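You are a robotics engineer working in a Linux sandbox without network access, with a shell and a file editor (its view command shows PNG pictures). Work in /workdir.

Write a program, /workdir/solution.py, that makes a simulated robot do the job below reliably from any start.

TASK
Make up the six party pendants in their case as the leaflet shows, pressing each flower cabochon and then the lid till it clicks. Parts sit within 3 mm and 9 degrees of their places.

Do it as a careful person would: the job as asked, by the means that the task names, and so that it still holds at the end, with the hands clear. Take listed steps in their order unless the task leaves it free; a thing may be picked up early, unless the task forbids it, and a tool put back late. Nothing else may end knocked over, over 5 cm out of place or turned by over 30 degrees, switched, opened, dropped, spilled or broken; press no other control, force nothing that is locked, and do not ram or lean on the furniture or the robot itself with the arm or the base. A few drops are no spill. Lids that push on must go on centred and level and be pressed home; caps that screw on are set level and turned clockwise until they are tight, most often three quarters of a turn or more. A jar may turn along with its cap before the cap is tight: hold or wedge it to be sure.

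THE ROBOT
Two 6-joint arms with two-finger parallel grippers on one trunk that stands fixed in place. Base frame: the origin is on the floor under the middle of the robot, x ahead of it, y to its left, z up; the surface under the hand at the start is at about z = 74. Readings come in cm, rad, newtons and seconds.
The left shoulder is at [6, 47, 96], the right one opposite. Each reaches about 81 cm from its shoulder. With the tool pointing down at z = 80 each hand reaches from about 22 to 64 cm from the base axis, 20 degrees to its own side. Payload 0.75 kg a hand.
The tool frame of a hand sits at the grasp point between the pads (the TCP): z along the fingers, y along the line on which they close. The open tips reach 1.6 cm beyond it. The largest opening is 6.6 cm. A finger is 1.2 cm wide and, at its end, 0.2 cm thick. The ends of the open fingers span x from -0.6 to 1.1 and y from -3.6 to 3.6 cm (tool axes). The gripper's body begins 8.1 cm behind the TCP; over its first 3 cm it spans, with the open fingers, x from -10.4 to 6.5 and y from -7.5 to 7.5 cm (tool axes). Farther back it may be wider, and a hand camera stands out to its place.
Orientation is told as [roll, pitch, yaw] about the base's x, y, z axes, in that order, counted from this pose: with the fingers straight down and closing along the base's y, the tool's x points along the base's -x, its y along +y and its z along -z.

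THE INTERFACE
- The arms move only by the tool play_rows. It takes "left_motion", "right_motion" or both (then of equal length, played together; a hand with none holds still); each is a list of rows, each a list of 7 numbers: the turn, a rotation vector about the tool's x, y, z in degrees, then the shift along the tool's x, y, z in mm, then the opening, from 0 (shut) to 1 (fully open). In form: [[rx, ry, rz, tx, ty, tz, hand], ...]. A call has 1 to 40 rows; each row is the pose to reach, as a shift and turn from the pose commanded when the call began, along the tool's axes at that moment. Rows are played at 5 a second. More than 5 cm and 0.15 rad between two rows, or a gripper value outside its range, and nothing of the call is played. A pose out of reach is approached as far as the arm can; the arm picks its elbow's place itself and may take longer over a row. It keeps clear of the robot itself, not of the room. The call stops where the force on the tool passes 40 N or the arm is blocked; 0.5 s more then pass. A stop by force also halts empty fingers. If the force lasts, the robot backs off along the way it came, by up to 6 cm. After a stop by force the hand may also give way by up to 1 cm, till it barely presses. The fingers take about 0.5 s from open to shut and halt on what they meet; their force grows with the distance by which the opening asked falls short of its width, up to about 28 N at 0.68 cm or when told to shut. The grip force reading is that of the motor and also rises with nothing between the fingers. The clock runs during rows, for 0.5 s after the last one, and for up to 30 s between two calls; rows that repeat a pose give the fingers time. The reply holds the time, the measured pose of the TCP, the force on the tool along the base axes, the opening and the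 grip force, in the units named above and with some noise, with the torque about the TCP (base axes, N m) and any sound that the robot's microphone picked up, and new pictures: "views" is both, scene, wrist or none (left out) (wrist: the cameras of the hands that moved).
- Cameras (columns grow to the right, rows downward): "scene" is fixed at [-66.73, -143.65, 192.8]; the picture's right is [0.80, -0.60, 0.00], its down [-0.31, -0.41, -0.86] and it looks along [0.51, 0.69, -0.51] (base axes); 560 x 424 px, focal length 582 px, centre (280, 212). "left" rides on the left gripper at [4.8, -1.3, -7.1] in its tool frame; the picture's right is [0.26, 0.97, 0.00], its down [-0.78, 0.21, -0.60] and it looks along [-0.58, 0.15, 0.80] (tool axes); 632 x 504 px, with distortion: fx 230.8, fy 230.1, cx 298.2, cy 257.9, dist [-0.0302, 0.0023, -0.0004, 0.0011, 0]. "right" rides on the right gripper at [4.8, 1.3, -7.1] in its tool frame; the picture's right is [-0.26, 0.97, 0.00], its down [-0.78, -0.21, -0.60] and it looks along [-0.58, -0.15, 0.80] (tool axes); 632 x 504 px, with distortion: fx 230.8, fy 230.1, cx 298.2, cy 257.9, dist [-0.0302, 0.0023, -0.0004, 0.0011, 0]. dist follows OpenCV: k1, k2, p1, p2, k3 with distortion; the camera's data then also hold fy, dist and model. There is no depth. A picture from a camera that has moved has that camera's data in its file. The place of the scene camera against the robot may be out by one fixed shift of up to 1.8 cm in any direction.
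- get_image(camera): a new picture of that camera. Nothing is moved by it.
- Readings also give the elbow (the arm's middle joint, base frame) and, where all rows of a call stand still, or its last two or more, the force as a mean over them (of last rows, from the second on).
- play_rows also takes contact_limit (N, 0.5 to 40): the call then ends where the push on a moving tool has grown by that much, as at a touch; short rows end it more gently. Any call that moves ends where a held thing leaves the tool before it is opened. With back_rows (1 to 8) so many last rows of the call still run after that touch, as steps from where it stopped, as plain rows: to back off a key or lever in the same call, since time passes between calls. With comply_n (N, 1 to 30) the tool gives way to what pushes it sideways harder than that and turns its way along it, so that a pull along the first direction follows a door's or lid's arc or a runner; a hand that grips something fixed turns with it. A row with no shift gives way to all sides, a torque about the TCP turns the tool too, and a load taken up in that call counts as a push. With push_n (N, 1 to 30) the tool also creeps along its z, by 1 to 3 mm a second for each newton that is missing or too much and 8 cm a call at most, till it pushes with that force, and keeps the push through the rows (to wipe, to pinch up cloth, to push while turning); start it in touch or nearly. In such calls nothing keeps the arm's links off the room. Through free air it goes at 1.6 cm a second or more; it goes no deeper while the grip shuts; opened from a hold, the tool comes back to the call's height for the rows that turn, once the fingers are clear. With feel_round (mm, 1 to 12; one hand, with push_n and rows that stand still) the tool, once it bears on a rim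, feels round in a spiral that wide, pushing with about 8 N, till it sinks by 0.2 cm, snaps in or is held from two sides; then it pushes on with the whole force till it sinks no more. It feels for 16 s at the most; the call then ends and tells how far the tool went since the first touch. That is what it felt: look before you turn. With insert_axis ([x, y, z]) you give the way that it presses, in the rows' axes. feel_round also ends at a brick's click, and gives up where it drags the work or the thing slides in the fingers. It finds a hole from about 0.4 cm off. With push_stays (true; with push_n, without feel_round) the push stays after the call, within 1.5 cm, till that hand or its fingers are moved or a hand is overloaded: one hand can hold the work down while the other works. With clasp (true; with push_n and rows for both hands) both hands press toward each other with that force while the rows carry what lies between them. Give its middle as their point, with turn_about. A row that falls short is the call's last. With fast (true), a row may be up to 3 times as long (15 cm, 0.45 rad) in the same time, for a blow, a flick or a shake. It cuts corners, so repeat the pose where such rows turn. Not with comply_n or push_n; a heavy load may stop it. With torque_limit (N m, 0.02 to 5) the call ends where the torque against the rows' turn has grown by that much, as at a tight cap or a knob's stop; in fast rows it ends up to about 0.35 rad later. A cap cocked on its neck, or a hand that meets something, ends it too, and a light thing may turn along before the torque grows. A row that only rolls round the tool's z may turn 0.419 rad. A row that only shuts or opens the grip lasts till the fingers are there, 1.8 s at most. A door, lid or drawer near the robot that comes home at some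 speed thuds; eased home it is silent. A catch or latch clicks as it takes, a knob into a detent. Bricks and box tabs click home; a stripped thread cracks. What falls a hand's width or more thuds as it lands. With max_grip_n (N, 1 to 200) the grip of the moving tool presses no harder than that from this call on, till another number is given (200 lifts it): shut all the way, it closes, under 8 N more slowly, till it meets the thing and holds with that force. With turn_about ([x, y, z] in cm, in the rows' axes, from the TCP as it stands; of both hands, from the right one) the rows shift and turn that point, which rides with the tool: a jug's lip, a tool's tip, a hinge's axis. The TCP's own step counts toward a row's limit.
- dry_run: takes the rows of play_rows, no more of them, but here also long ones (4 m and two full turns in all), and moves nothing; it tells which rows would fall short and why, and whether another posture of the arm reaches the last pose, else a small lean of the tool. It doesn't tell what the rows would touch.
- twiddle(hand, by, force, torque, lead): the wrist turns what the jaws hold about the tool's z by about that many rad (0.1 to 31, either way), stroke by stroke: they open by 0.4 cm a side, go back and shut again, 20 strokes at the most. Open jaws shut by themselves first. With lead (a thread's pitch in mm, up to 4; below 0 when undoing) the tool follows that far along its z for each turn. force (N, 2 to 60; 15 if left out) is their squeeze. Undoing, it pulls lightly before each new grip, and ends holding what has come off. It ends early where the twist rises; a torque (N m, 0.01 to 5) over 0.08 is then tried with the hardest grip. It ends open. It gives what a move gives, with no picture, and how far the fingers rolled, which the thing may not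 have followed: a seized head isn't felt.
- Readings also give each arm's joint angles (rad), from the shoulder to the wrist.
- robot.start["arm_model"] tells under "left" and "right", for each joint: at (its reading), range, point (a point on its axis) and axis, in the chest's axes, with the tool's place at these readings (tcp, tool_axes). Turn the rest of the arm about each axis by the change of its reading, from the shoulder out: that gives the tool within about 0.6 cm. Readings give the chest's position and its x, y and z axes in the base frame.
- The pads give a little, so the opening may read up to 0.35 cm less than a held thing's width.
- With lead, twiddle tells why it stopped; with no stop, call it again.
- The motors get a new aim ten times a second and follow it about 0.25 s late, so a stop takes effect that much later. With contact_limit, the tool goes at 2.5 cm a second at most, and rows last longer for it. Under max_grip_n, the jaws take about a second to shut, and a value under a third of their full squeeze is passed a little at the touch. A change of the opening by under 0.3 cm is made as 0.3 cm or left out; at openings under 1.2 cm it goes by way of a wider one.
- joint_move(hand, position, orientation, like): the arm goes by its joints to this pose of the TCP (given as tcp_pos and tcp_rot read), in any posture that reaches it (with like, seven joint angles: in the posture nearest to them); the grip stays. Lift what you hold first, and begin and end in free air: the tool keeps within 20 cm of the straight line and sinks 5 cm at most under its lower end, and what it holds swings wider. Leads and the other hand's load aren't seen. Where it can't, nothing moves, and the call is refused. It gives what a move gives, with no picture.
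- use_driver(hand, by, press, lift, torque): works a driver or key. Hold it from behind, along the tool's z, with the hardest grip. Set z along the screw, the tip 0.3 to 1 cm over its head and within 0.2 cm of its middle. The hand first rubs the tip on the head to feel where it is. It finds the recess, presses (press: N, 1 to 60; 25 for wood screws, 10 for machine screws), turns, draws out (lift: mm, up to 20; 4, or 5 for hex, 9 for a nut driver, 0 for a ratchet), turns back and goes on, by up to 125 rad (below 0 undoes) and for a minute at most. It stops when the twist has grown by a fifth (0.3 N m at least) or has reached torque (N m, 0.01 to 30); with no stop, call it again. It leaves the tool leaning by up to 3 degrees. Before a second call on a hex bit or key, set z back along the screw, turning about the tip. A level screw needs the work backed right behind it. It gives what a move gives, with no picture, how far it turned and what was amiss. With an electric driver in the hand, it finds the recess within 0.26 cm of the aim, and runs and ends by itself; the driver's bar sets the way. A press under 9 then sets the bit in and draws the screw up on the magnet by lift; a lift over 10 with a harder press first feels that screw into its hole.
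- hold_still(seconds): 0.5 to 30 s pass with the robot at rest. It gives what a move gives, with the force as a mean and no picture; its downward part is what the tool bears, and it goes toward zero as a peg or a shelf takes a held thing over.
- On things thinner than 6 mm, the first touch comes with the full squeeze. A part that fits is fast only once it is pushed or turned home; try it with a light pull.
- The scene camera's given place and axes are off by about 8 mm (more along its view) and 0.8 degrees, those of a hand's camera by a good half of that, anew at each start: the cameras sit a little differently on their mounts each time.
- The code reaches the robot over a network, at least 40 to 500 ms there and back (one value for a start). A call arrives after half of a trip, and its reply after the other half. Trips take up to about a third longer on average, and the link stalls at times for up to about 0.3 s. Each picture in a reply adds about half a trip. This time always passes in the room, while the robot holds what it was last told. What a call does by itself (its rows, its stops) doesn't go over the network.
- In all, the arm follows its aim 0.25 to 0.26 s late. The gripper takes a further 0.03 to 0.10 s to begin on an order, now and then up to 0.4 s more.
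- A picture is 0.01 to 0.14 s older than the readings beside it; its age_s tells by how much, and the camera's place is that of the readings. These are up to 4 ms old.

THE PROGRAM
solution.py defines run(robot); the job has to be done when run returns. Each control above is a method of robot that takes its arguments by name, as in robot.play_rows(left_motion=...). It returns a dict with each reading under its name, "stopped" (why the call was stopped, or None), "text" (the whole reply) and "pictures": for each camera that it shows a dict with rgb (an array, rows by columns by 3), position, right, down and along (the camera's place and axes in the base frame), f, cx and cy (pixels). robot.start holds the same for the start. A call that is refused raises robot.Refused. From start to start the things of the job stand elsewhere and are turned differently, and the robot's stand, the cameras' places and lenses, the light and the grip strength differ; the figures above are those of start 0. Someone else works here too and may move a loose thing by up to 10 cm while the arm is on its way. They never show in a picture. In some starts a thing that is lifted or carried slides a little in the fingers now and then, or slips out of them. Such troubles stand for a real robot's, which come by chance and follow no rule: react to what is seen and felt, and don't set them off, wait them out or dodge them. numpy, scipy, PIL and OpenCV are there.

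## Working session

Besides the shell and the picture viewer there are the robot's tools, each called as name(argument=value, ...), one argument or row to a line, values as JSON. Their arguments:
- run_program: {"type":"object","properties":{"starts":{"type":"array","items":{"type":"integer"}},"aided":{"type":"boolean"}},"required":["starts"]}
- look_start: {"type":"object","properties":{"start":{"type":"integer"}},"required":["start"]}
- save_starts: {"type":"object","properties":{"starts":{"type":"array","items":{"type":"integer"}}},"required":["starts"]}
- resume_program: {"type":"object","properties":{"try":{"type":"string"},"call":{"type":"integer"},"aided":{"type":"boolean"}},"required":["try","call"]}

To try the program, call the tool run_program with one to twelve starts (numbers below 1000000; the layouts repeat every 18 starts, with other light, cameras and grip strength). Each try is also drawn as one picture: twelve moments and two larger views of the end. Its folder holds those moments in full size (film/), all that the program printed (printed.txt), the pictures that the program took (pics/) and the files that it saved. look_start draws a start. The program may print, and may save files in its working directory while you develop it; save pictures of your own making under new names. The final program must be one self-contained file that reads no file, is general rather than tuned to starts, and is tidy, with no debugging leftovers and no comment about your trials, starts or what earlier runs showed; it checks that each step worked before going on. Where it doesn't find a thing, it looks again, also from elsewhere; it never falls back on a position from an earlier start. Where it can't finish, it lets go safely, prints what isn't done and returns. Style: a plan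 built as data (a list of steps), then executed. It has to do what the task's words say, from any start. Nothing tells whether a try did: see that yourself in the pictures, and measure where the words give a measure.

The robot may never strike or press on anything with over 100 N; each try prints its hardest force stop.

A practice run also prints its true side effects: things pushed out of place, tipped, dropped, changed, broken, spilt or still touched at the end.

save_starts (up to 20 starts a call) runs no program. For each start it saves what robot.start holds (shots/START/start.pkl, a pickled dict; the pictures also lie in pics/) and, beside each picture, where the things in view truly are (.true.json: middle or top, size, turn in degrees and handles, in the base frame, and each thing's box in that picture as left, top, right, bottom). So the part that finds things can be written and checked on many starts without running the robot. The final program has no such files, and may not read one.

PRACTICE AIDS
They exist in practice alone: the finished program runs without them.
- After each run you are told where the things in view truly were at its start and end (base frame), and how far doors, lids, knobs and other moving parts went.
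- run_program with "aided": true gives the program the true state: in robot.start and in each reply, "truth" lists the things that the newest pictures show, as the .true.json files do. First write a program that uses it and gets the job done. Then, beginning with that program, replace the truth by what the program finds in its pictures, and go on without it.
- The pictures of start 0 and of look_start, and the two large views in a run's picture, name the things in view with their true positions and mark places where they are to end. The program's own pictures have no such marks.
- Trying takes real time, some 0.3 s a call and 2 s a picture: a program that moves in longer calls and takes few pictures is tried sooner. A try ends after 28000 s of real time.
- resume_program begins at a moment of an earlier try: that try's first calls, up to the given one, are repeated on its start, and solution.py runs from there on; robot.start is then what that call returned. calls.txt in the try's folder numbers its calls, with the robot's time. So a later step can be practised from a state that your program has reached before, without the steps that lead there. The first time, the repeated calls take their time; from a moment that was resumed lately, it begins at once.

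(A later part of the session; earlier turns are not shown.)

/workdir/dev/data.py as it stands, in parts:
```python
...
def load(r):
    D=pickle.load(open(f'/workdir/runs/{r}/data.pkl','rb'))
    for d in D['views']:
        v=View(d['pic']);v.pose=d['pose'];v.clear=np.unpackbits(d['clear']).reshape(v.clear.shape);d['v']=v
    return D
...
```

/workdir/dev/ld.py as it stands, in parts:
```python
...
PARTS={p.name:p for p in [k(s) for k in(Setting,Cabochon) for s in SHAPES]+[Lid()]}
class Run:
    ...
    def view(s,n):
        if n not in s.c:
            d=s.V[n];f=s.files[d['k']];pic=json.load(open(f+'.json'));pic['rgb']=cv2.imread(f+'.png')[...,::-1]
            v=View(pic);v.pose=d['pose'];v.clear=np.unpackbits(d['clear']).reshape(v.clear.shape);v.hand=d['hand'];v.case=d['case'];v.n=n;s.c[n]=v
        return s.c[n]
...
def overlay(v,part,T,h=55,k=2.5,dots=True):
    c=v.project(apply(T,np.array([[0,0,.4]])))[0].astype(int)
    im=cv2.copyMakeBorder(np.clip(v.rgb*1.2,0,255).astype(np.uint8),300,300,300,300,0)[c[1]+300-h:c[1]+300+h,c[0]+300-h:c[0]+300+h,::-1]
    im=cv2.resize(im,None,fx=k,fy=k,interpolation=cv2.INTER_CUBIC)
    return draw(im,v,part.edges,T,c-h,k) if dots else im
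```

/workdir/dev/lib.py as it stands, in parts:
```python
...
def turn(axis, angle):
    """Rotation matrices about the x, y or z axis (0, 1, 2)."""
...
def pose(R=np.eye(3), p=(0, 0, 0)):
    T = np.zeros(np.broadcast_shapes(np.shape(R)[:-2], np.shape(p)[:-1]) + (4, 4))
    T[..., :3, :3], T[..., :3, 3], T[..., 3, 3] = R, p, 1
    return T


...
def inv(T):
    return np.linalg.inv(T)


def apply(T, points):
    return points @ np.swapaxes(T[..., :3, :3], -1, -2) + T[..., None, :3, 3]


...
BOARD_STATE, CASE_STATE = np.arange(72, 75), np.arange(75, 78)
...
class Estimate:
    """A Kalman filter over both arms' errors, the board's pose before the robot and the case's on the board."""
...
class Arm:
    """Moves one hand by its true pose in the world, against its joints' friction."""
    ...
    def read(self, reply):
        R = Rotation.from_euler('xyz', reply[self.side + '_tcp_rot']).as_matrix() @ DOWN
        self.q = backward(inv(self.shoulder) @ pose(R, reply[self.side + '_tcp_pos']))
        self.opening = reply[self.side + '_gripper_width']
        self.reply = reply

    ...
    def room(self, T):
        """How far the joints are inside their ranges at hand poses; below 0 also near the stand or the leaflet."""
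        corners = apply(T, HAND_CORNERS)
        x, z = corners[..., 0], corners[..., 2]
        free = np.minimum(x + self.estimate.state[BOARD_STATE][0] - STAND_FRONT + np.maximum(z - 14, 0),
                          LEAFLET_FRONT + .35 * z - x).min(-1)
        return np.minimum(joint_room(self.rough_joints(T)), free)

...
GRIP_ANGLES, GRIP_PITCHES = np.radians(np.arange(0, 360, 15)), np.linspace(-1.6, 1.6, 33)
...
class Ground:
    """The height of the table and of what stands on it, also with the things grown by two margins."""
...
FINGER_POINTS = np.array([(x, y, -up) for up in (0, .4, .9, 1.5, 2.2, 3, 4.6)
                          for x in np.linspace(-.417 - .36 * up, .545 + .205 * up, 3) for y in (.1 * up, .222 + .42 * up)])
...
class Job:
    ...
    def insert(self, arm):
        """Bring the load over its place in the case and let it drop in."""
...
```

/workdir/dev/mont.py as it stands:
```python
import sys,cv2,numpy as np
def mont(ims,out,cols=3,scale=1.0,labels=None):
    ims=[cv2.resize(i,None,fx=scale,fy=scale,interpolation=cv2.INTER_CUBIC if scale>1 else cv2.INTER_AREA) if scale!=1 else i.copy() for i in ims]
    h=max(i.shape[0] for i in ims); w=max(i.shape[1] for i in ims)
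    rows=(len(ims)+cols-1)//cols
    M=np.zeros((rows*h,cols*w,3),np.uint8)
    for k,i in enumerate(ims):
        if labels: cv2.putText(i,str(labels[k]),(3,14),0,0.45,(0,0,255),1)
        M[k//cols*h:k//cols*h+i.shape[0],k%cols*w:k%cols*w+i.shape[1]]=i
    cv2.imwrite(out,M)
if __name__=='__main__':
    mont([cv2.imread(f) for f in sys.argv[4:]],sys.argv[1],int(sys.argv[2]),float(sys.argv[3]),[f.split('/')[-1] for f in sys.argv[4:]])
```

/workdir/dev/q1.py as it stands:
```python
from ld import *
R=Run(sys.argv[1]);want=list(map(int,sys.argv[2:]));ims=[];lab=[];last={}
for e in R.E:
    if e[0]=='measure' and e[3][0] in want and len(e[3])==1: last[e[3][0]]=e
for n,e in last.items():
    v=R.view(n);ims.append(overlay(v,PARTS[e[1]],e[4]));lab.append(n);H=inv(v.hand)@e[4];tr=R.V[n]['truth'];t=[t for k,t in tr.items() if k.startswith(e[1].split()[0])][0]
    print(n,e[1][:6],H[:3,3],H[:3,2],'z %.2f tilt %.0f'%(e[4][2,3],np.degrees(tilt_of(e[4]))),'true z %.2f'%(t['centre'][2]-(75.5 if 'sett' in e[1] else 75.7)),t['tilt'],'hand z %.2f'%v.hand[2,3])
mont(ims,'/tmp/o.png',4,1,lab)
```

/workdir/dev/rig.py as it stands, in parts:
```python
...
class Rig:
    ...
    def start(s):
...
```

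View /workdir/start0/pics/000_scene.png

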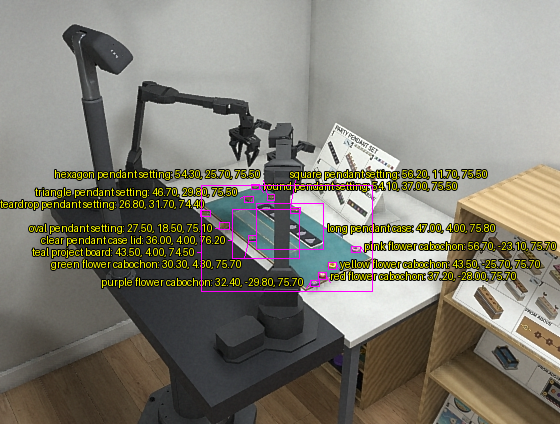

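```bash
cd /workdir; awk '/DONE press the purple/{f=1} f' runs/018_start5/out.txt | head -34 | cut -c1-200; grep -E "recog.*green|triangle" runs/018_start5/out.txt | head -12| cut -c1-220; for s in 10 14 16; do grep -E "recog.*green" runs/018_start$s/out.txt | cut -c1-220; done
```

```text
[774] DONE press the purple cabochon home t=1339 ([51.5, 0.6, 76.8], 87.0, 0) case [51.7, 9.1, 75.8] (3.36 0.06 0.00 y0 t0)
[774]   plan green cabochon (13.09 -16.54 0.01 y-0 t0) 2.0 right 120 -0.5 direct ([61.4, -7.8, 75.7], 149.0, 0)
[777]    m green ca [ 0.07 -0.01 -0.02  0.   -0.    0.02] [0.86]
[779]    m green ca [ 0.01  0.02 -0.02  0.    0.    0.01] [0.71]
[781]    settle True 2 [-0.04 -0.04 -0.09  0.01 -0.01 -0.  ]
[784]    settle True 2 [ 0.07 -0.05 -0.03  0.    0.    0.  ]
[786]    m green ca [ 0.01  0.07  0.02  0.02  0.   -0.01] [0.59]
[788]    still green ca  [0.47]
[788]    m green ca [ 0.22  0.09 -0.14  0.   -0.01  0.  ] [0.69]
[788]    SLID [-0.13 -0.02  0.23  0.   -0.01 -0.01]
[788]   picked 2.74 2.80 [ 0.24  0.09 -0.23  0.01 -0.01 -0.01]
[790]    still green ca  [0.64]
[790]    m green ca [-0.05 -0.03  0.09  0.   -0.02  0.01] [0.61]
[792]    still green ca  [0.62]
[792]    m green ca [ 0.03  0.    0.    0.   -0.01  0.  ] [0.62]
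[793]    settle True 1 [-0.06 -0.04 -0.03  0.01 -0.01  0.01]
[794]    still green ca  [0.52]
[794]    m green ca [ 0.01  0.01  0.03  0.   -0.02  0.01] [0.52]
[794]   release ([50.6, -5.4, 77.6], 149.0, 0)
[802]    m green ca [-0.25 -0.14  0.28 -0.03  0.13 -0.03] [0.94 0.68 0.75]
[802] PRINT put the green cabochon on: the green cabochon did not drop into its place
[805]   spots [[3, -2], [2, -14], [2, -8], [-6, -17], [-6, 5], [-6, 0]]
[811]   recog [ -5.75 -17.25] [] 
[831]   spots [[2, -14], [3, 8], [3, -3], [3, 14], [3, -8], [3, 2], [-10, 17]]
[839]   recog [-10.    17.25] [] 
[867]   spots [[3, 9], [2, -14], [3, 14], [3, -8], [3, -3], [3, 3]]
[888]   spots [[2, -14], [3, 8], [3, -3], [3, 14], [3, -8], [3, 2]]
[917]   spots [[3, 9], [3, 14], [3, -14], [3, -8], [3, -3], [2, 3]]
[917] PRINT put the green cabochon on: not found: green cabochon
[920]   spots [[3, -2], [2, -14], [2, -8], [-6, -17], [-11, 9], [-5, 5]]
[926]   recog [ -5.75 -17.  ] [] 
[947]   spots [[2, -14], [3, -3], [3, 8], [3, 14], [3, -8], [3, 2]]
[976]   spots [[3, 9], [3, 14], [3, -14], [3, -8], [3, -3], [2, 3]]
[997]   spots [[2, -14], [3, 8], [3, -3], [3, 14], [3, -8], [3, 2], [-10, 17]]
[95]   recog [ 13.25 -16.5 ] [('green ca', 1.87, '(13.09 -16.54 0.01 y-0 t0)'), ('green ca', 1.79, 0), ('green ca', 1.79, 0)] ([61.4, -7.8, 75.7], 149.0, 0)
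[116]   recog [13.75 10.25] [('triangle', 1.55, '(13.80 10.15 -0.03 y-77 t0)'), ('triangle', 1.44, 0), ('triangle', 1.44, 0)] ([62.4, 18.6, 75.5], -167.0, 0)
[377]   plan triangle setting (13.80 10.15 -0.03 y-77 t0) 2.4 left 300 0.4 stop (-13.13 -15.10 0.49 y150 t157) ([62.4, 18.6, 75.5], -167.0, 0)
[381]    m triangle [-0.04 -0.   -0.    0.   -0.    0.  ] [0.99]
[383]    m triangle [-0.01 -0.01 -0.01  0.   -0.   -0.  ] [0.97]
[389]    m triangle [ 0.   -0.01  0.    0.   -0.   -0.  ] [0.94]
[391]    still triangle  [0.94]
[398]    still triangle  [0.89]
[402]   plan triangle setting (-13.61 -15.22 0.00 y-60 t0) 0.7 right 120 -0.2 direct ([35.2, -6.7, 75.5], -150.0, 0)
[407]    m triangle [ 0.04  0.02 -0.03 -0.    0.    0.  ] [0.99]
[409]    m triangle [-0.01  0.02 -0.02  0.    0.   -0.  ] [0.92]
[415]    m triangle [ 0.09 -0.09  0.05 -0.01  0.    0.01] [0.92]
[95]   recog [ 15.5  -17.25] [('green ca', 1.7, '(15.83 -17.36 -0.74 y177 t33)'), ('green ca', 1.68, 33), ('green ca', 0.69, 0)] ([64.8, -8.7, 74.9], -148.0, 34)
[98]   recog [-16.25 -32.75] [('green ca', 1.14, '(-15.82 -33.02 -0.12 y-11 t90)'), ('green ca', -0.2, 16)] ([27.2, -28.5, 74.9], 81.0, 90)
[98]   recog [ 15.75 -25.5 ] [('green ca', 1.55, '(16.30 -25.56 -0.89 y-74 t27)'), ('green ca', 1.54, 26), ('green ca', 0.92, 0)] ([70.2, -21.3, 74.9], -47.0, 28)
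```

```bash
cd /workdir/dev; python3 q1.py 018_start5 777 779 786 788 790 792 794; grep -E "triangle" ../runs/018_start5/out.txt | tail -8 | cut -c1-200
```

```text
777 green  [ 0.39 -0.32  4.17] [-0.48  0.   -0.88] z -0.01 tilt 0 true z 0.00 0 hand z 3.85
779 green  [ 0.3  -0.35  1.81] [-0.48 -0.   -0.88] z -0.03 tilt 0 true z 0.00 0 hand z 1.71
786 green  [ 0.49 -0.34  0.49] [-0.47 -0.01 -0.88] z -0.01 tilt 1 true z 0.00 0 hand z 0.66
788 green  [ 0.36 -0.37  0.72] [-0.47 -0.01 -0.89] z 3.06 tilt 1 true z 3.20 1 hand z 3.87
790 green  [ 0.37 -0.37  0.62] [-0.45  0.   -0.89] z 2.20 tilt 1 true z 2.20 2 hand z 2.92
792 green  [ 0.33 -0.38  0.74] [-0.46 -0.   -0.89] z 2.15 tilt 1 true z 2.30 1 hand z 2.95
794 green  [ 0.33 -0.37  0.7 ] [-0.45  0.   -0.89] z 1.79 tilt 2 true z 1.90 0 hand z 2.56
[409]    m triangle [-0.01  0.02 -0.02  0.    0.   -0.  ] [0.92]
[415]    m triangle [ 0.09 -0.09  0.05 -0.01  0.    0.01] [0.92]
[417]    still triangle  [0.91]
[419]    still triangle  [0.98]
[421]    still triangle  [0.98]
[427]    still triangle  [0.98]
[435]    m triangle [-0.08 -0.03 -0.05 -0.   -0.   -0.  ] [1.   0.94 0.96]
[435] DONE lay the triangle setting in its recess t=775 ([51.9, -5.0, 76.3], -90.0, 0) case [52.0, 9.0, 75.8] (3.52 -0.02 0.00 y0 t0)
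```

View /tmp/o.png

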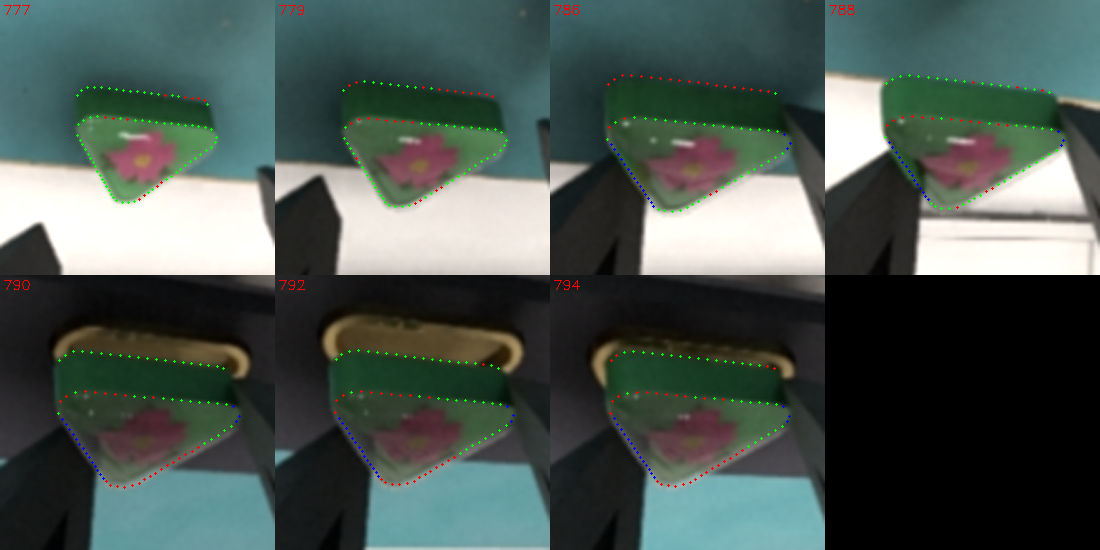

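```bash
cd /workdir/dev; cat > p6.py <<'E'
from ld import *
class R0: start=pickle.load(open('/workdir/shots/0/start.pkl','rb'))
def situation(run,name,k=0):
    R=Run(run);e=[e for e in R.E if e[0]=='plan' and e[1]==name][k]
    est=Estimate();est.state=e[3];arms=[Arm(R0,s,est) for s in('left','right')]
    for a,m in zip(arms,e[4]): a.mount=m
    for n,(p,s) in e[2].items(): PARTS[n].pose,PARTS[n].seat=p,s
    part=PARTS[name];g=Ground(est.case,[p for p in PARTS.values() if p is not part and p.pose is not None])
    return R,est,arms,part,g
if __name__=='__main__':
  for run in ('018_start10','018_start14','018_start16'):
    R,est,arms,part,g=situation(run,'green cabochon')
    print(run,part.pose[:3].round(2),est.state[BOARD_STATE])
    grasps,widths,flaws=part.grasps;arm=arms[1];P=part.pose@grasps
    lean=np.arccos(-P[...,2,2]);room=arm.room(P)
    for i in range(24):
        if np.isfinite(flaws[i]):
            ok=(lean[i]<.92)&(room[i]>0)
            f=FINGER_POINTS+(0,(widths[i]+1)/2,0);pts=apply(P[i],np.vstack([f,f*(1,-1,1)]))
            cl=[(pts[...,2]-g(pts,m)).min(1) for m in (0,1)]
            if ok.any(): print(i*15,'%.2f %.2f'%(flaws[i],widths[i]),GRIP_PITCHES[ok][[0,-1]],'clear %.2f %.2f'%(cl[0][ok].max(),cl[1][ok].max()))
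  print(flaws)
E
python3 p6.py; python3 - <<'E'
import sys;sys.path.insert(0,'/workdir/dev')
from ld import *
ims=[]
for run in ('018_start10','018_start14','018_start16'):
    R=Run(run);e=[e for e in R.E if e[0]=='plan' and e[1]=='green cabochon'][0];T=e[2]['green cabochon'][0]
    r=min([e for e in R.E if e[0]=='recog'],key=lambda e:np.linalg.norm(e[1]-T[:2,3]))
    ims+=[overlay(R.view(n),PARTS['green cabochon'],T,50,2.5) for n in r[2]]
mont(ims,'/tmp/o.png',3,1,list(range(9)))
E
```

```text
018_start10 [[ -0.84  -0.06   0.55  15.83]
 [  0.05  -1.    -0.03 -17.36]
 [  0.55   0.01   0.84  -0.74]] [48.02  9.17  0.  ]
105 1.10 2.96 [1.2 1.4] clear 0.07 0.07
135 1.10 2.96 [1.1 1.2] clear -0.24 -0.24
285 1.10 2.96 [-1.4 -1.2] clear 0.01 0.01
300 0.03 2.80 [-1.2 -1.1] clear -0.15 -0.15
315 1.10 2.96 [-1.2 -1.1] clear -0.30 -0.30
018_start14 [[  0.01   0.19  -0.98 -15.82]
 [ -0.     0.98   0.19 -33.02]
 [  1.    -0.     0.01  -0.12]] [43.95  3.68 -0.  ]
45 1.10 2.96 [1.4 1.6] clear -0.83 -0.83
60 0.03 2.80 [1.4 1.6] clear -0.60 -0.60
75 1.10 2.96 [1.6 1.6] clear -0.28 -0.28
90 0.46 3.10 [1.3 1.6] clear -0.08 -0.08
105 1.10 2.96 [1.2 1.6] clear -0.28 -0.28
120 0.03 2.80 [1.2 1.6] clear -0.60 -0.60
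135 1.10 2.96 [1.1 1.6] clear -0.91 -0.93
285 1.10 2.96 [-1.6 -1.6] clear -0.25 -0.25
300 0.03 2.80 [-1.6 -1.6] clear -0.58 -0.70
315 1.10 2.96 [-1.6 -1.5] clear -0.82 -0.97
018_start16 [[  0.22   0.87   0.44  16.3 ]
 [ -0.95   0.3   -0.12 -25.56]
 [ -0.23  -0.39   0.89  -0.89]] [53.13  4.02  0.  ]
15 1.10 2.96 [0.9 1.2] clear -0.21 -0.21
150 0.46 3.10 [-1.3 -1.3] clear 0.01 -0.30
165 1.10 2.96 [-1.2 -1. ] clear 0.00 0.00
180 0.03 2.80 [-1.1 -0.9] clear -0.13 -0.13
195 1.10 2.96 [-1.2 -1. ] clear -0.28 -0.28
330 0.46 3.10 [1.3 1.3] clear -0.06 -0.34
345 1.10 2.96 [1.  1.2] clear 0.05 0.05
[0.03 1.1  0.46 1.1  0.03 1.1  0.46 1.1  0.03 1.1  0.46 1.1  0.03 1.1  0.46 1.1  0.03 1.1  0.46 1.1  0.03 1.1  0.46 1.1 ]
```

View /tmp/o.png

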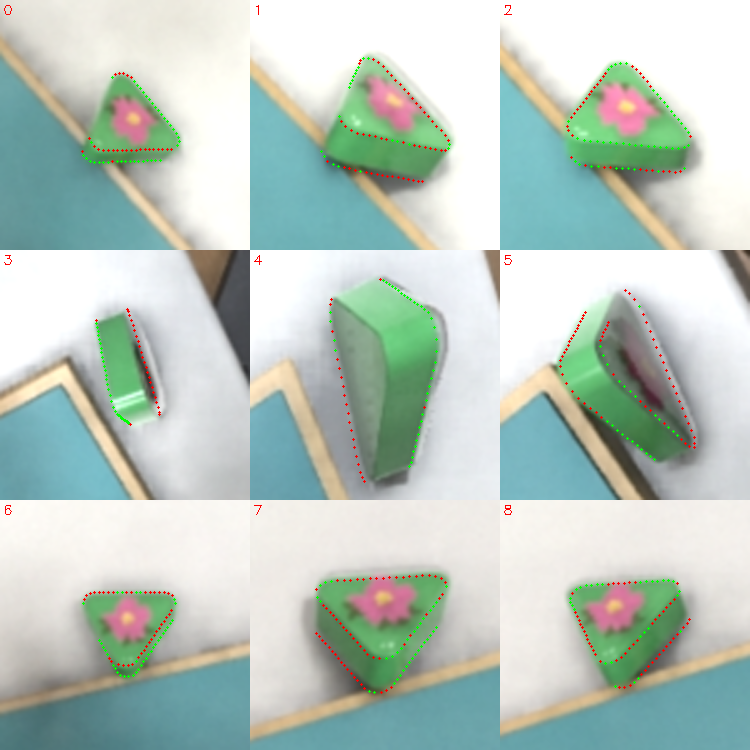

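```bash
cd /workdir; for s in 0 5 10 14 16; do echo == $s; grep -E "PRINT|!!.*(left the|stopped|thud)" runs/018_start$s/out.txt | grep -v green | cut -c1-190 | uniq -f1 | head -14; done; grep -B8 -A3 "out of reach" runs/018_start14/out.txt | head -16 | cut -c1-190
```

```text
== 0
[220] PRINT lay the teardrop setting in its recess: the teardrop setting is not where it was
[266] PRINT lay the teardrop setting in its recess: the teardrop setting is not seen in the hand
[290] PRINT lay the teardrop setting in its recess: the teardrop setting is not where it was
[465] PRINT lay the oval setting in its recess: the left arm was held up (out of reach)
[1029] PRINT All six pendants are made up and the case is shut.
== 5
[270] PRINT lay the hexagon setting in its recess: the hexagon setting is not where it was
[649] PRINT put the pink cabochon on: the pink cabochon is not where it was
== 10
[300] PRINT lay the triangle setting in its recess: the triangle setting is not where it was
== 14
[281] PRINT lay the hexagon setting in its recess: the left arm was held up (out of reach)
== 16
[267]    still hexagon   [0.68]
[267]    m hexagon  [-0.37 -0.03  0.37 -0.   -0.01 -0.  ] [0.7]
[271]    settle True 3 [-0.02 -0.03 -0.    0.   -0.   -0.  ]
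[271]   release ([30.4, 0.9, 75.7], -90.0, 1)
[273]   plan hexagon setting (-13.32 -3.03 0.00 y0 t0) 0.8 left 270 0.3 direct ([30.4, 0.9, 75.5], -89.0, 0)
[276]    m hexagon  [-0.08 -0.07 -0.02  0.   -0.    0.02] [0.96]
[278]    m hexagon  [-0.    0.04 -0.03  0.   -0.    0.  ] [0.92]
[279]    settle True 1 [ 0.   -0.01 -0.07 -0.01 -0.01 -0.01]
[281] PRINT lay the hexagon setting in its recess: the left arm was held up (out of reach)
[283]   plan hexagon setting (-13.40 -3.07 -0.05 y1 t0) 1.0 left 90 -0.2 direct ([30.4, 1.1, 75.5], -90.0, 0)
[286]    m hexagon  [ 0.05  0.16 -0.01 -0.    0.   -0.03] [1.]
[288]    m hexagon  [ 0.02  0.01  0.01 -0.    0.    0.  ] [0.99]
--
[687] PRINT put the green cabochon on: no grasp leads the green cabochon to its place
[688] PRINT put the green cabochon on: no grasp leads the green cabochon to its place
[689] PRINT put the green cabochon on: no grasp leads the green cabochon to its place
```

```bash
cd /workdir; grep -h "SLID" runs/018_*/out.txt | awk '{gsub(/[\[\]]/," "); if (($3*$3+$4*$4+$5*$5)>0.012) print}' | head -40; grep -c "left the tool" runs/01[678]*/out.txt
```

```text
 263     SLID  -0.37  0.    0.27 -0.01  0.04 -0.15 
 376     SLID  -0.07 -0.11 -0.01  0.1  -0.03 -0.16 
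 584     SLID   0.47 -0.01  0.06 -0.   -0.    0.01 
 866     SLID   0.15 -0.    0.19 -0.   -0.02  0.   
 914     SLID  -0.17 -0.02  0.34 -0.    0.    0.   
 535     SLID  -0.05  0.    0.14  0.   -0.    0.   
 617     SLID  -0.05  0.01  0.14  0.    0.   -0.   
 788     SLID  -0.13 -0.02  0.23  0.   -0.01 -0.01 
runs/016_start2/out.txt:2
runs/017_start0/out.txt:0
runs/017_start2/out.txt:2
runs/017_start5/out.txt:2
runs/018_start0/out.txt:0
runs/018_start10/out.txt:0
runs/018_start14/out.txt:0
runs/018_start16/out.txt:0
runs/018_start5/out.txt:0
```

```bash
cd /workdir; ls runs/018_start14; sed -n 279,283p runs/018_start14/calls.txt | cut -c1-400; grep -B9 -A2 "out of reach" runs/018_start0/out.txt | cut -c1-170;  grep -h "SLID" runs/018_*/out.txt | sed 's/\[/ /g; s/\]/ /g' | awk '{if (($3*$3+$4*$4+$5*$5)>0.02) print}' | wc -l; grep -B12 "is not where it was" runs/018_start10/out.txt | tail -8 | cut -c1-170; grep -B5 "is not where it was" runs/018_start5/out.txt | cut -c1-170
```

```text
calls.txt
data.pkl
film
film.png
out.txt
pics
printed.txt
solution.py
279 567.9 s play_rows
280 569.1 s play_rows
281 570.2 s play_rows
282 571.5 s play_rows
283 572.6 s joint_move
[448]   plan oval setting (-15.57 14.40 -0.28 y160 t25) 1.8 left 270 0.3 stop (-13.14 -6.00 0.45 y180 t163) ([27.4, 18.5, 75.0], 72.0, 25)
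[451]    m oval set [ 0.05  0.01  0.01 -0.   -0.   -0.01] [1.]
[453]    m oval set [ 0.    0.02  0.01 -0.    0.    0.  ] [0.97]
[454]    settle True 1 [-0.01  0.05 -0.09 -0.01  0.01  0.01]
[456]    settle True 1 [-0.   -0.    0.1  -0.01  0.    0.  ]
[458]    m oval set [-0.    0.01  0.    0.    0.    0.01] [0.88]
[460]    still oval set  [0.83]
[460]   picked 2.63 2.75 [-0.03  0.01  0.12  0.    0.01  0.02]
[463]    still oval set  [0.76]
[465] PRINT lay the oval setting in its recess: the left arm was held up (out of reach)
[472]    settle True 2 [-0.11  0.03 -0.06  0.02 -0.02 -0.  ]
[476]   spots [[4, 9], [4, -3], [3, 26], [4, 2], [-16, 14], [-13, 0], [-4, 0], [-4, 2], [-4, -6], [-10, 17]]
--
[482]   plan oval setting (-15.48 14.48 -0.23 y158 t26) 2.3 left 270 0.3 stop (-13.14 -6.00 0.45 y180 t163) ([27.6, 18.6, 75.1], 70.0, 26)
[484]    m oval set [-0.   -0.   -0.01  0.   -0.    0.01] [1.]
[486]    m oval set [ 0.01 -0.   -0.01  0.    0.    0.  ] [0.98]
[487]    settle True 1 [-0.09 -0.01 -0.1   0.    0.   -0.  ]
[490]    settle True 2 [-0.03  0.11  0.06  0.01  0.01 -0.  ]
[492]    m oval set [-0.01 -0.1   0.02 -0.    0.   -0.  ] [0.88]
[494]    still oval set  [0.81]
[494]   picked 2.63 2.75 [-0.01  0.01  0.07 -0.01  0.01 -0.01]
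[497]    still oval set  [0.9]
[499] PRINT lay the oval setting in its recess: the left arm was held up (out of reach)
[505]    settle True 1 [-0.08 -0.08 -0.09  0.02 -0.01 -0.01]
[509]   spots [[4, 8], [4, -4], [3, 26], [4, 2], [-16, 15], [-13, 0], [-4, 0]]
7
[291] DONE lay the oval setting in its recess t=567 ([51.9, 0.6, 76.3], -91.0, 0) case [52.0, 9.0, 75.8] (3.50 0.02 0.00 y0 t0)
[291]   plan triangle setting (4.79 22.76 -0.07 y102 t1) 1.5 left 240 0.5 direct ([53.2, 32.3, 75.5], 12.0, 0)
[293]    m triangle [-0.03 -0.02 -0.    0.    0.    0.  ] [0.98]
[295]    m triangle [-0.02 -0.   -0.01  0.   -0.   -0.  ] [0.95]
[296]    settle True 1 [-0.11 -0.11  0.1   0.01 -0.   -0.  ]
[298]    settle True 1 [ 0.01 -0.05 -0.03  0.01 -0.02 -0.  ]
[300]    m triangle [ 0.03 -0.15  0.01  0.    0.01  0.08] [0.39]
[300] PRINT lay the triangle setting in its recess: the triangle setting is not where it was
[263]    m hexagon  [-0.    0.01 -0.01  0.   -0.    0.  ] [0.86]
[265]    m hexagon  [-0.01 -0.02  0.01 -0.    0.    0.  ] [0.84]
[266]    settle True 1 [ 0.03  0.    0.06 -0.    0.    0.  ]
[268]    settle True 1 [-0.02 -0.01 -0.08  0.   -0.   -0.  ]
[270]    m hexagon  [ 0.11  0.18 -0.06 -0.01 -0.01 -0.05] [0.45]
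[270] PRINT lay the hexagon setting in its recess: the hexagon setting is not where it was
--
[640]    push 16 [-0.2  -0.01 -0.16] [10.1, -5.8, 17.9]
[641]    push 0 [-0.16  0.02 -0.12] [-5.0, 3.7, 7.7]
[643] DONE press the blue cabochon home t=1127 ([51.6, 11.9, 76.8], -88.0, 0) case [52.0, 9.0, 75.8] (3.47 0.03 0.00 y0 t0)
[643]   plan pink cabochon (6.68 -22.16 -0.02 y-176 t0) 1.9 right 150 0.6 direct ([46.6, -13.1, 75.7], 92.0, 0)
[649]    m pink cab [ 0. -0. -0.  0.  0. -0.] [0.]
[649] PRINT put the pink cabochon on: the pink cabochon is not where it was
```

```bash
cd /workdir/dev; python3 - <<'E'
from ld import *
ims=[]
for run,ns in (('018_start10',(295,300)),('018_start5',(265,270)),('018_start0',(220,266,290)),('018_start14',(263,))):
    R=Run(run)
    for n in ns:
        e=[e for e in R.E if e[0]=='measure' and e[3][0]==n]
        v=R.view(n);p=PARTS[e[0][1]]
        ims+=[overlay(v,p,e[0][2],60,2.2,False),overlay(v,p,e[-1][4],60,2.2)]
mont(ims,'/tmp/o.png',4,1,list(range(len(ims))))
E
```

```text
Traceback (most recent call last):
  File "<stdin>", line 7, in <module>
  File "/workdir/dev/ld.py", line 14, in view
    d=s.V[n];f=s.files[d['k']];pic=json.load(open(f+'.json'));pic['rgb']=cv2.imread(f+'.png')[...,::-1]
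      ~~~^^^
KeyError: 263
```

View /tmp/o.png

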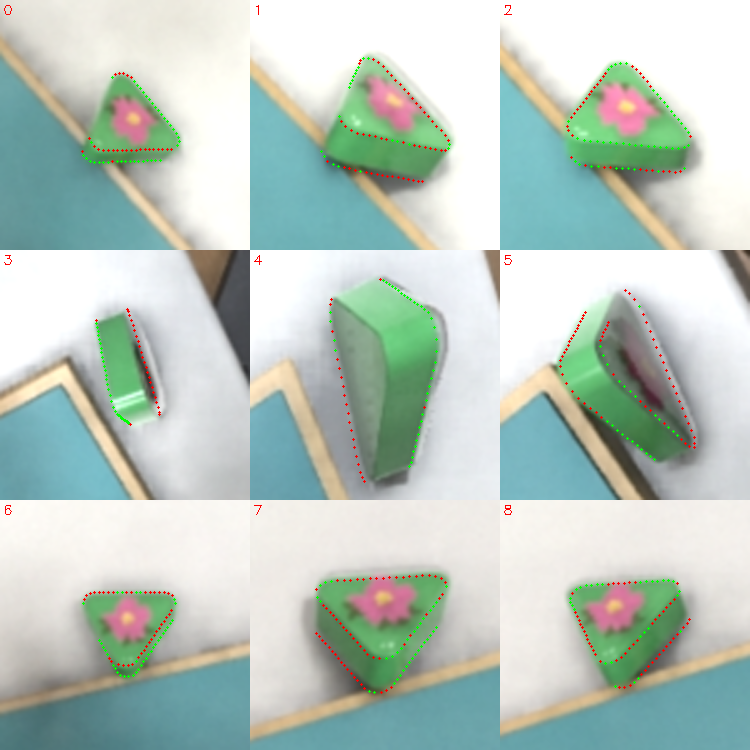

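```bash
cd /workdir/dev; python3 - <<'E'
from ld import *
ims=[]
for run,ns in (('018_start10',(295,300)),('018_start5',(265,270)),('018_start0',(220,266))):
    R=Run(run)
    for n in ns:
        e=[e for e in R.E if e[0]=='measure' and e[3][0]==n]
        v=R.view(n);p=PARTS[e[0][1]]
        ims+=[overlay(v,p,e[0][2],60,2.2,True),overlay(v,p,e[-1][4],60,2.2)]
mont(ims,'/tmp/o.png',4,1,list(range(len(ims))))
E
```

```text
(no output)
```

View /tmp/o.png

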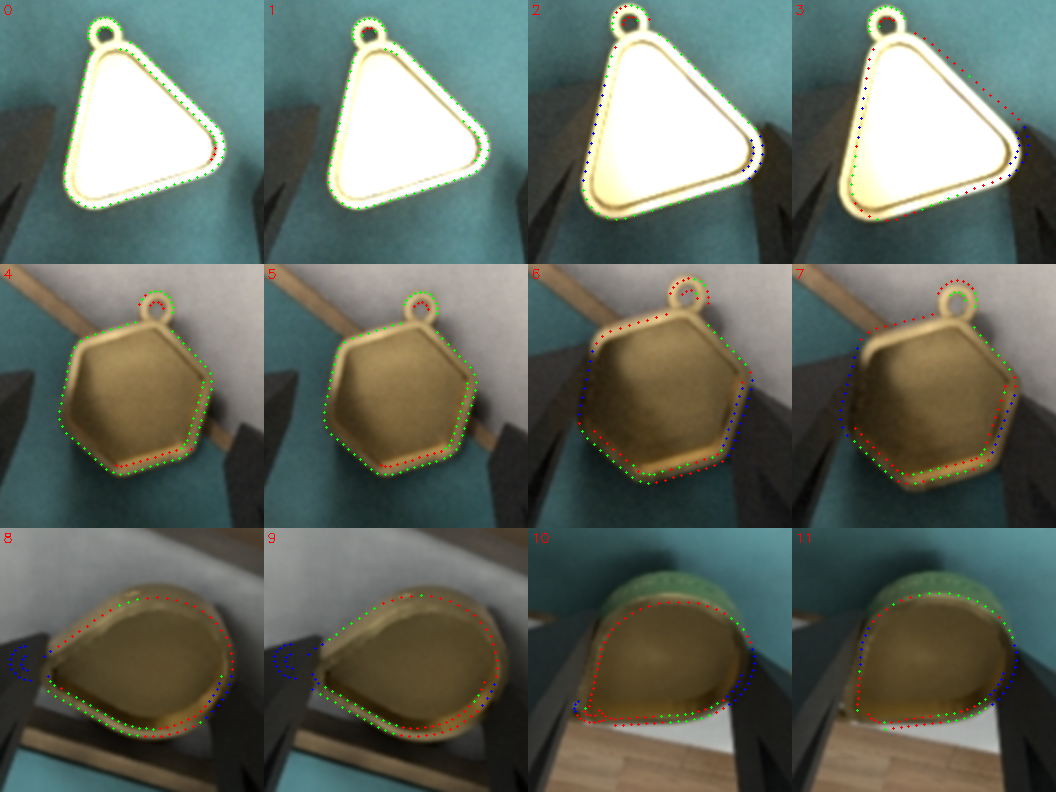

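```bash
cd /workdir/dev; cat > q2.py <<'E'
from ld import *
import re
def true_pos(d,name):
    tr=d['truth'];t=[t for k,t in tr.items() if k.startswith(name.split()[0])][0];b=tr['teal project board']
    return turn(2,-np.radians(b['yaw']+90)%np.pi if 0 else 0)@(np.array(t['centre'])-b['centre']-(0,0,.55))
for run in sys.argv[1:]:
    R=Run(run);L=open(R.dir+'/out.txt').read().split('\n');held=None
    for l in L:
        m=re.match(r'\[(\d+)\] +(\S+) (.*)',l)
        if not m: continue
        n=int(m[1])
        if m[2]=='plan': name=' '.join(m[3].split()[:2]);held=None;prev=None
        if m[2]=='still' and n in R.V:
            d=R.V[n];p=apply(inv(d['hand']),true_pos(d,name)[None])[0]
            if prev is None:
                k=max(k for k in R.V if k<n);e=R.V[k];prev=apply(inv(e['hand']),true_pos(e,name)[None])[0]
            dl=p-prev
            est=[x for x in L if x.startswith(f'[{n}]') and 'SLID' in x]
            if np.linalg.norm(dl)>.17 or est and np.linalg.norm(np.array(re.findall(r'-?\d+\.\d*',est[0])[:3],float))>.12: print(run,n,name[:9],'true',dl,'down',-d['hand'][2,:3],est[0][-38:] if est else '')
            prev=p
E
python3 q2.py 018_start0 018_start5 018_start10 018_start14 018_start16 017_start2 017_start5 016_start2 2>&1 | cut -c1-150 | head -60
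```

```text
018_start0 156 round set true [-0.05  0.13 -0.1 ] down [0.   0.01 1.  ] 
018_start0 263 teardrop  true [-0.16  0.03  0.01] down [ 0.09 -0.    1.  ]  [-0.37  0.    0.27 -0.01  0.04 -0.15]
018_start0 376 teardrop  true [-0.05 -0.12  0.  ] down [0.11 0.14 0.98]  [-0.07 -0.11 -0.01  0.1  -0.03 -0.16]
018_start0 584 triangle  true [0.48 0.11 0.09] down [0.01 0.02 1.  ]  [ 0.47 -0.01  0.06 -0.   -0.    0.01]
018_start0 866 pink cabo true [0.14 0.01 0.3 ] down [ 0.31 -0.    0.95]  [ 0.15 -0.    0.19 -0.   -0.02  0.  ]
018_start0 914 purple ca true [-0.01 -0.01  0.06] down [-0.2  -0.    0.98]  [-0.17 -0.02  0.34 -0.    0.    0.  ]
018_start5 617 blue cabo true [-0.05 -0.09 -0.11] down [0.11 0.   0.99]  [-0.05  0.01  0.14  0.    0.   -0.  ]
018_start5 788 green cab true [-0.02 -0.04  0.03] down [ 0.48 -0.01  0.88]  [-0.13 -0.02  0.23  0.   -0.01 -0.01]
018_start10 535 blue cabo true [-0.04  0.05 -0.  ] down [0.11 0.   0.99]  [-0.05  0.    0.14  0.   -0.    0.  ]
018_start16 774 purple ca true [-0.03 -0.13 -0.1 ] down [-0.47  0.01  0.88] 
017_start2 509 red caboc true [-0.04 -0.07  0.1 ] down [ 0.07 -0.04  1.  ]  [-0.07  0.01  0.1  -0.01 -0.02  0.  ]
017_start2 716 pink cabo true [ 0.    0.   -0.05] down [-0.51  0.    0.86]  [ 0.04 -0.02 -0.17 -0.01  0.04  0.01]
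017_start2 737 pink cabo true [ 0.04  0.01 -0.06] down [-0.5  -0.    0.87]   SLID [0.03 0.05 0.11 0.02 0.02 0.  ]
017_start2 751 pink cabo true [-0.02 -0.04  0.04] down [-0.47  0.    0.88]  [-0.    0.09 -0.13 -0.03  0.08 -0.02]
017_start2 772 pink cabo true [-0.03  0.01 -0.02] down [-0.43  0.04  0.9 ]  [ 0.06  0.06 -0.21  0.03 -0.11 -0.01]
```

```bash
cd /workdir/dev; grep -E "^\[(90[5-9]|91[0-9]|92[0-9])\]" ../runs/018_start0/out.txt | cut -c1-120 | head -16; python3 - <<'E'
from ld import *
ims=[]
for run,ns in (('018_start0',(914,866)),('018_start5',(617,)),('018_start10',(535,))):
    R=Run(run)
    for n in ns:
        e=[e for e in R.E if e[0]=='measure' and e[3][0]==n]
        v=R.view(n);p=PARTS[e[0][1]]
        ims+=[overlay(v,p,e[0][2],55,2.4,True),overlay(v,p,e[-1][4],55,2.4)]
mont(ims,'/tmp/o.png',4,1,list(range(len(ims))))
E
```

```text
[905]    m purple c [-0.03 -0.01 -0.   -0.   -0.    0.02] [1.]
[907]    m purple c [-0.   -0.01  0.    0.    0.    0.01] [1.]
[908]    settle True 1 [-0.21  0.03 -0.21 -0.01 -0.01  0.  ]
[910]    settle True 1 [-0.03 -0.04 -0.04  0.   -0.   -0.  ]
[912]    m purple c [-0.02  0.13  0.01  0.02 -0.01  0.05] [0.74]
[914]    still purple c  [0.16]
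[914]    m purple c [-0.1   0.02 -0.36  0.   -0.   -0.  ] [0.97]
[914]    SLID [-0.17 -0.02  0.34 -0.    0.    0.  ]
[914]   picked 2.09 2.22 [-0.15  0.09 -0.3   0.02 -0.01  0.04]
[917]    still purple c  [0.55]
[917]    m purple c [ 0.14 -0.    0.26  0.    0.   -0.  ] [0.61]
[919]    still purple c  [0.38]
[919]    m purple c [ 0.02  0.01  0.17  0.   -0.   -0.  ] [0.58]
[919]    SLID [-0.04 -0.03 -0.01  0.    0.    0.  ]
[922]    settle True 3 [-0.03  0.08 -0.04  0.    0.    0.01]
[923]    still purple c  [0.66]
```

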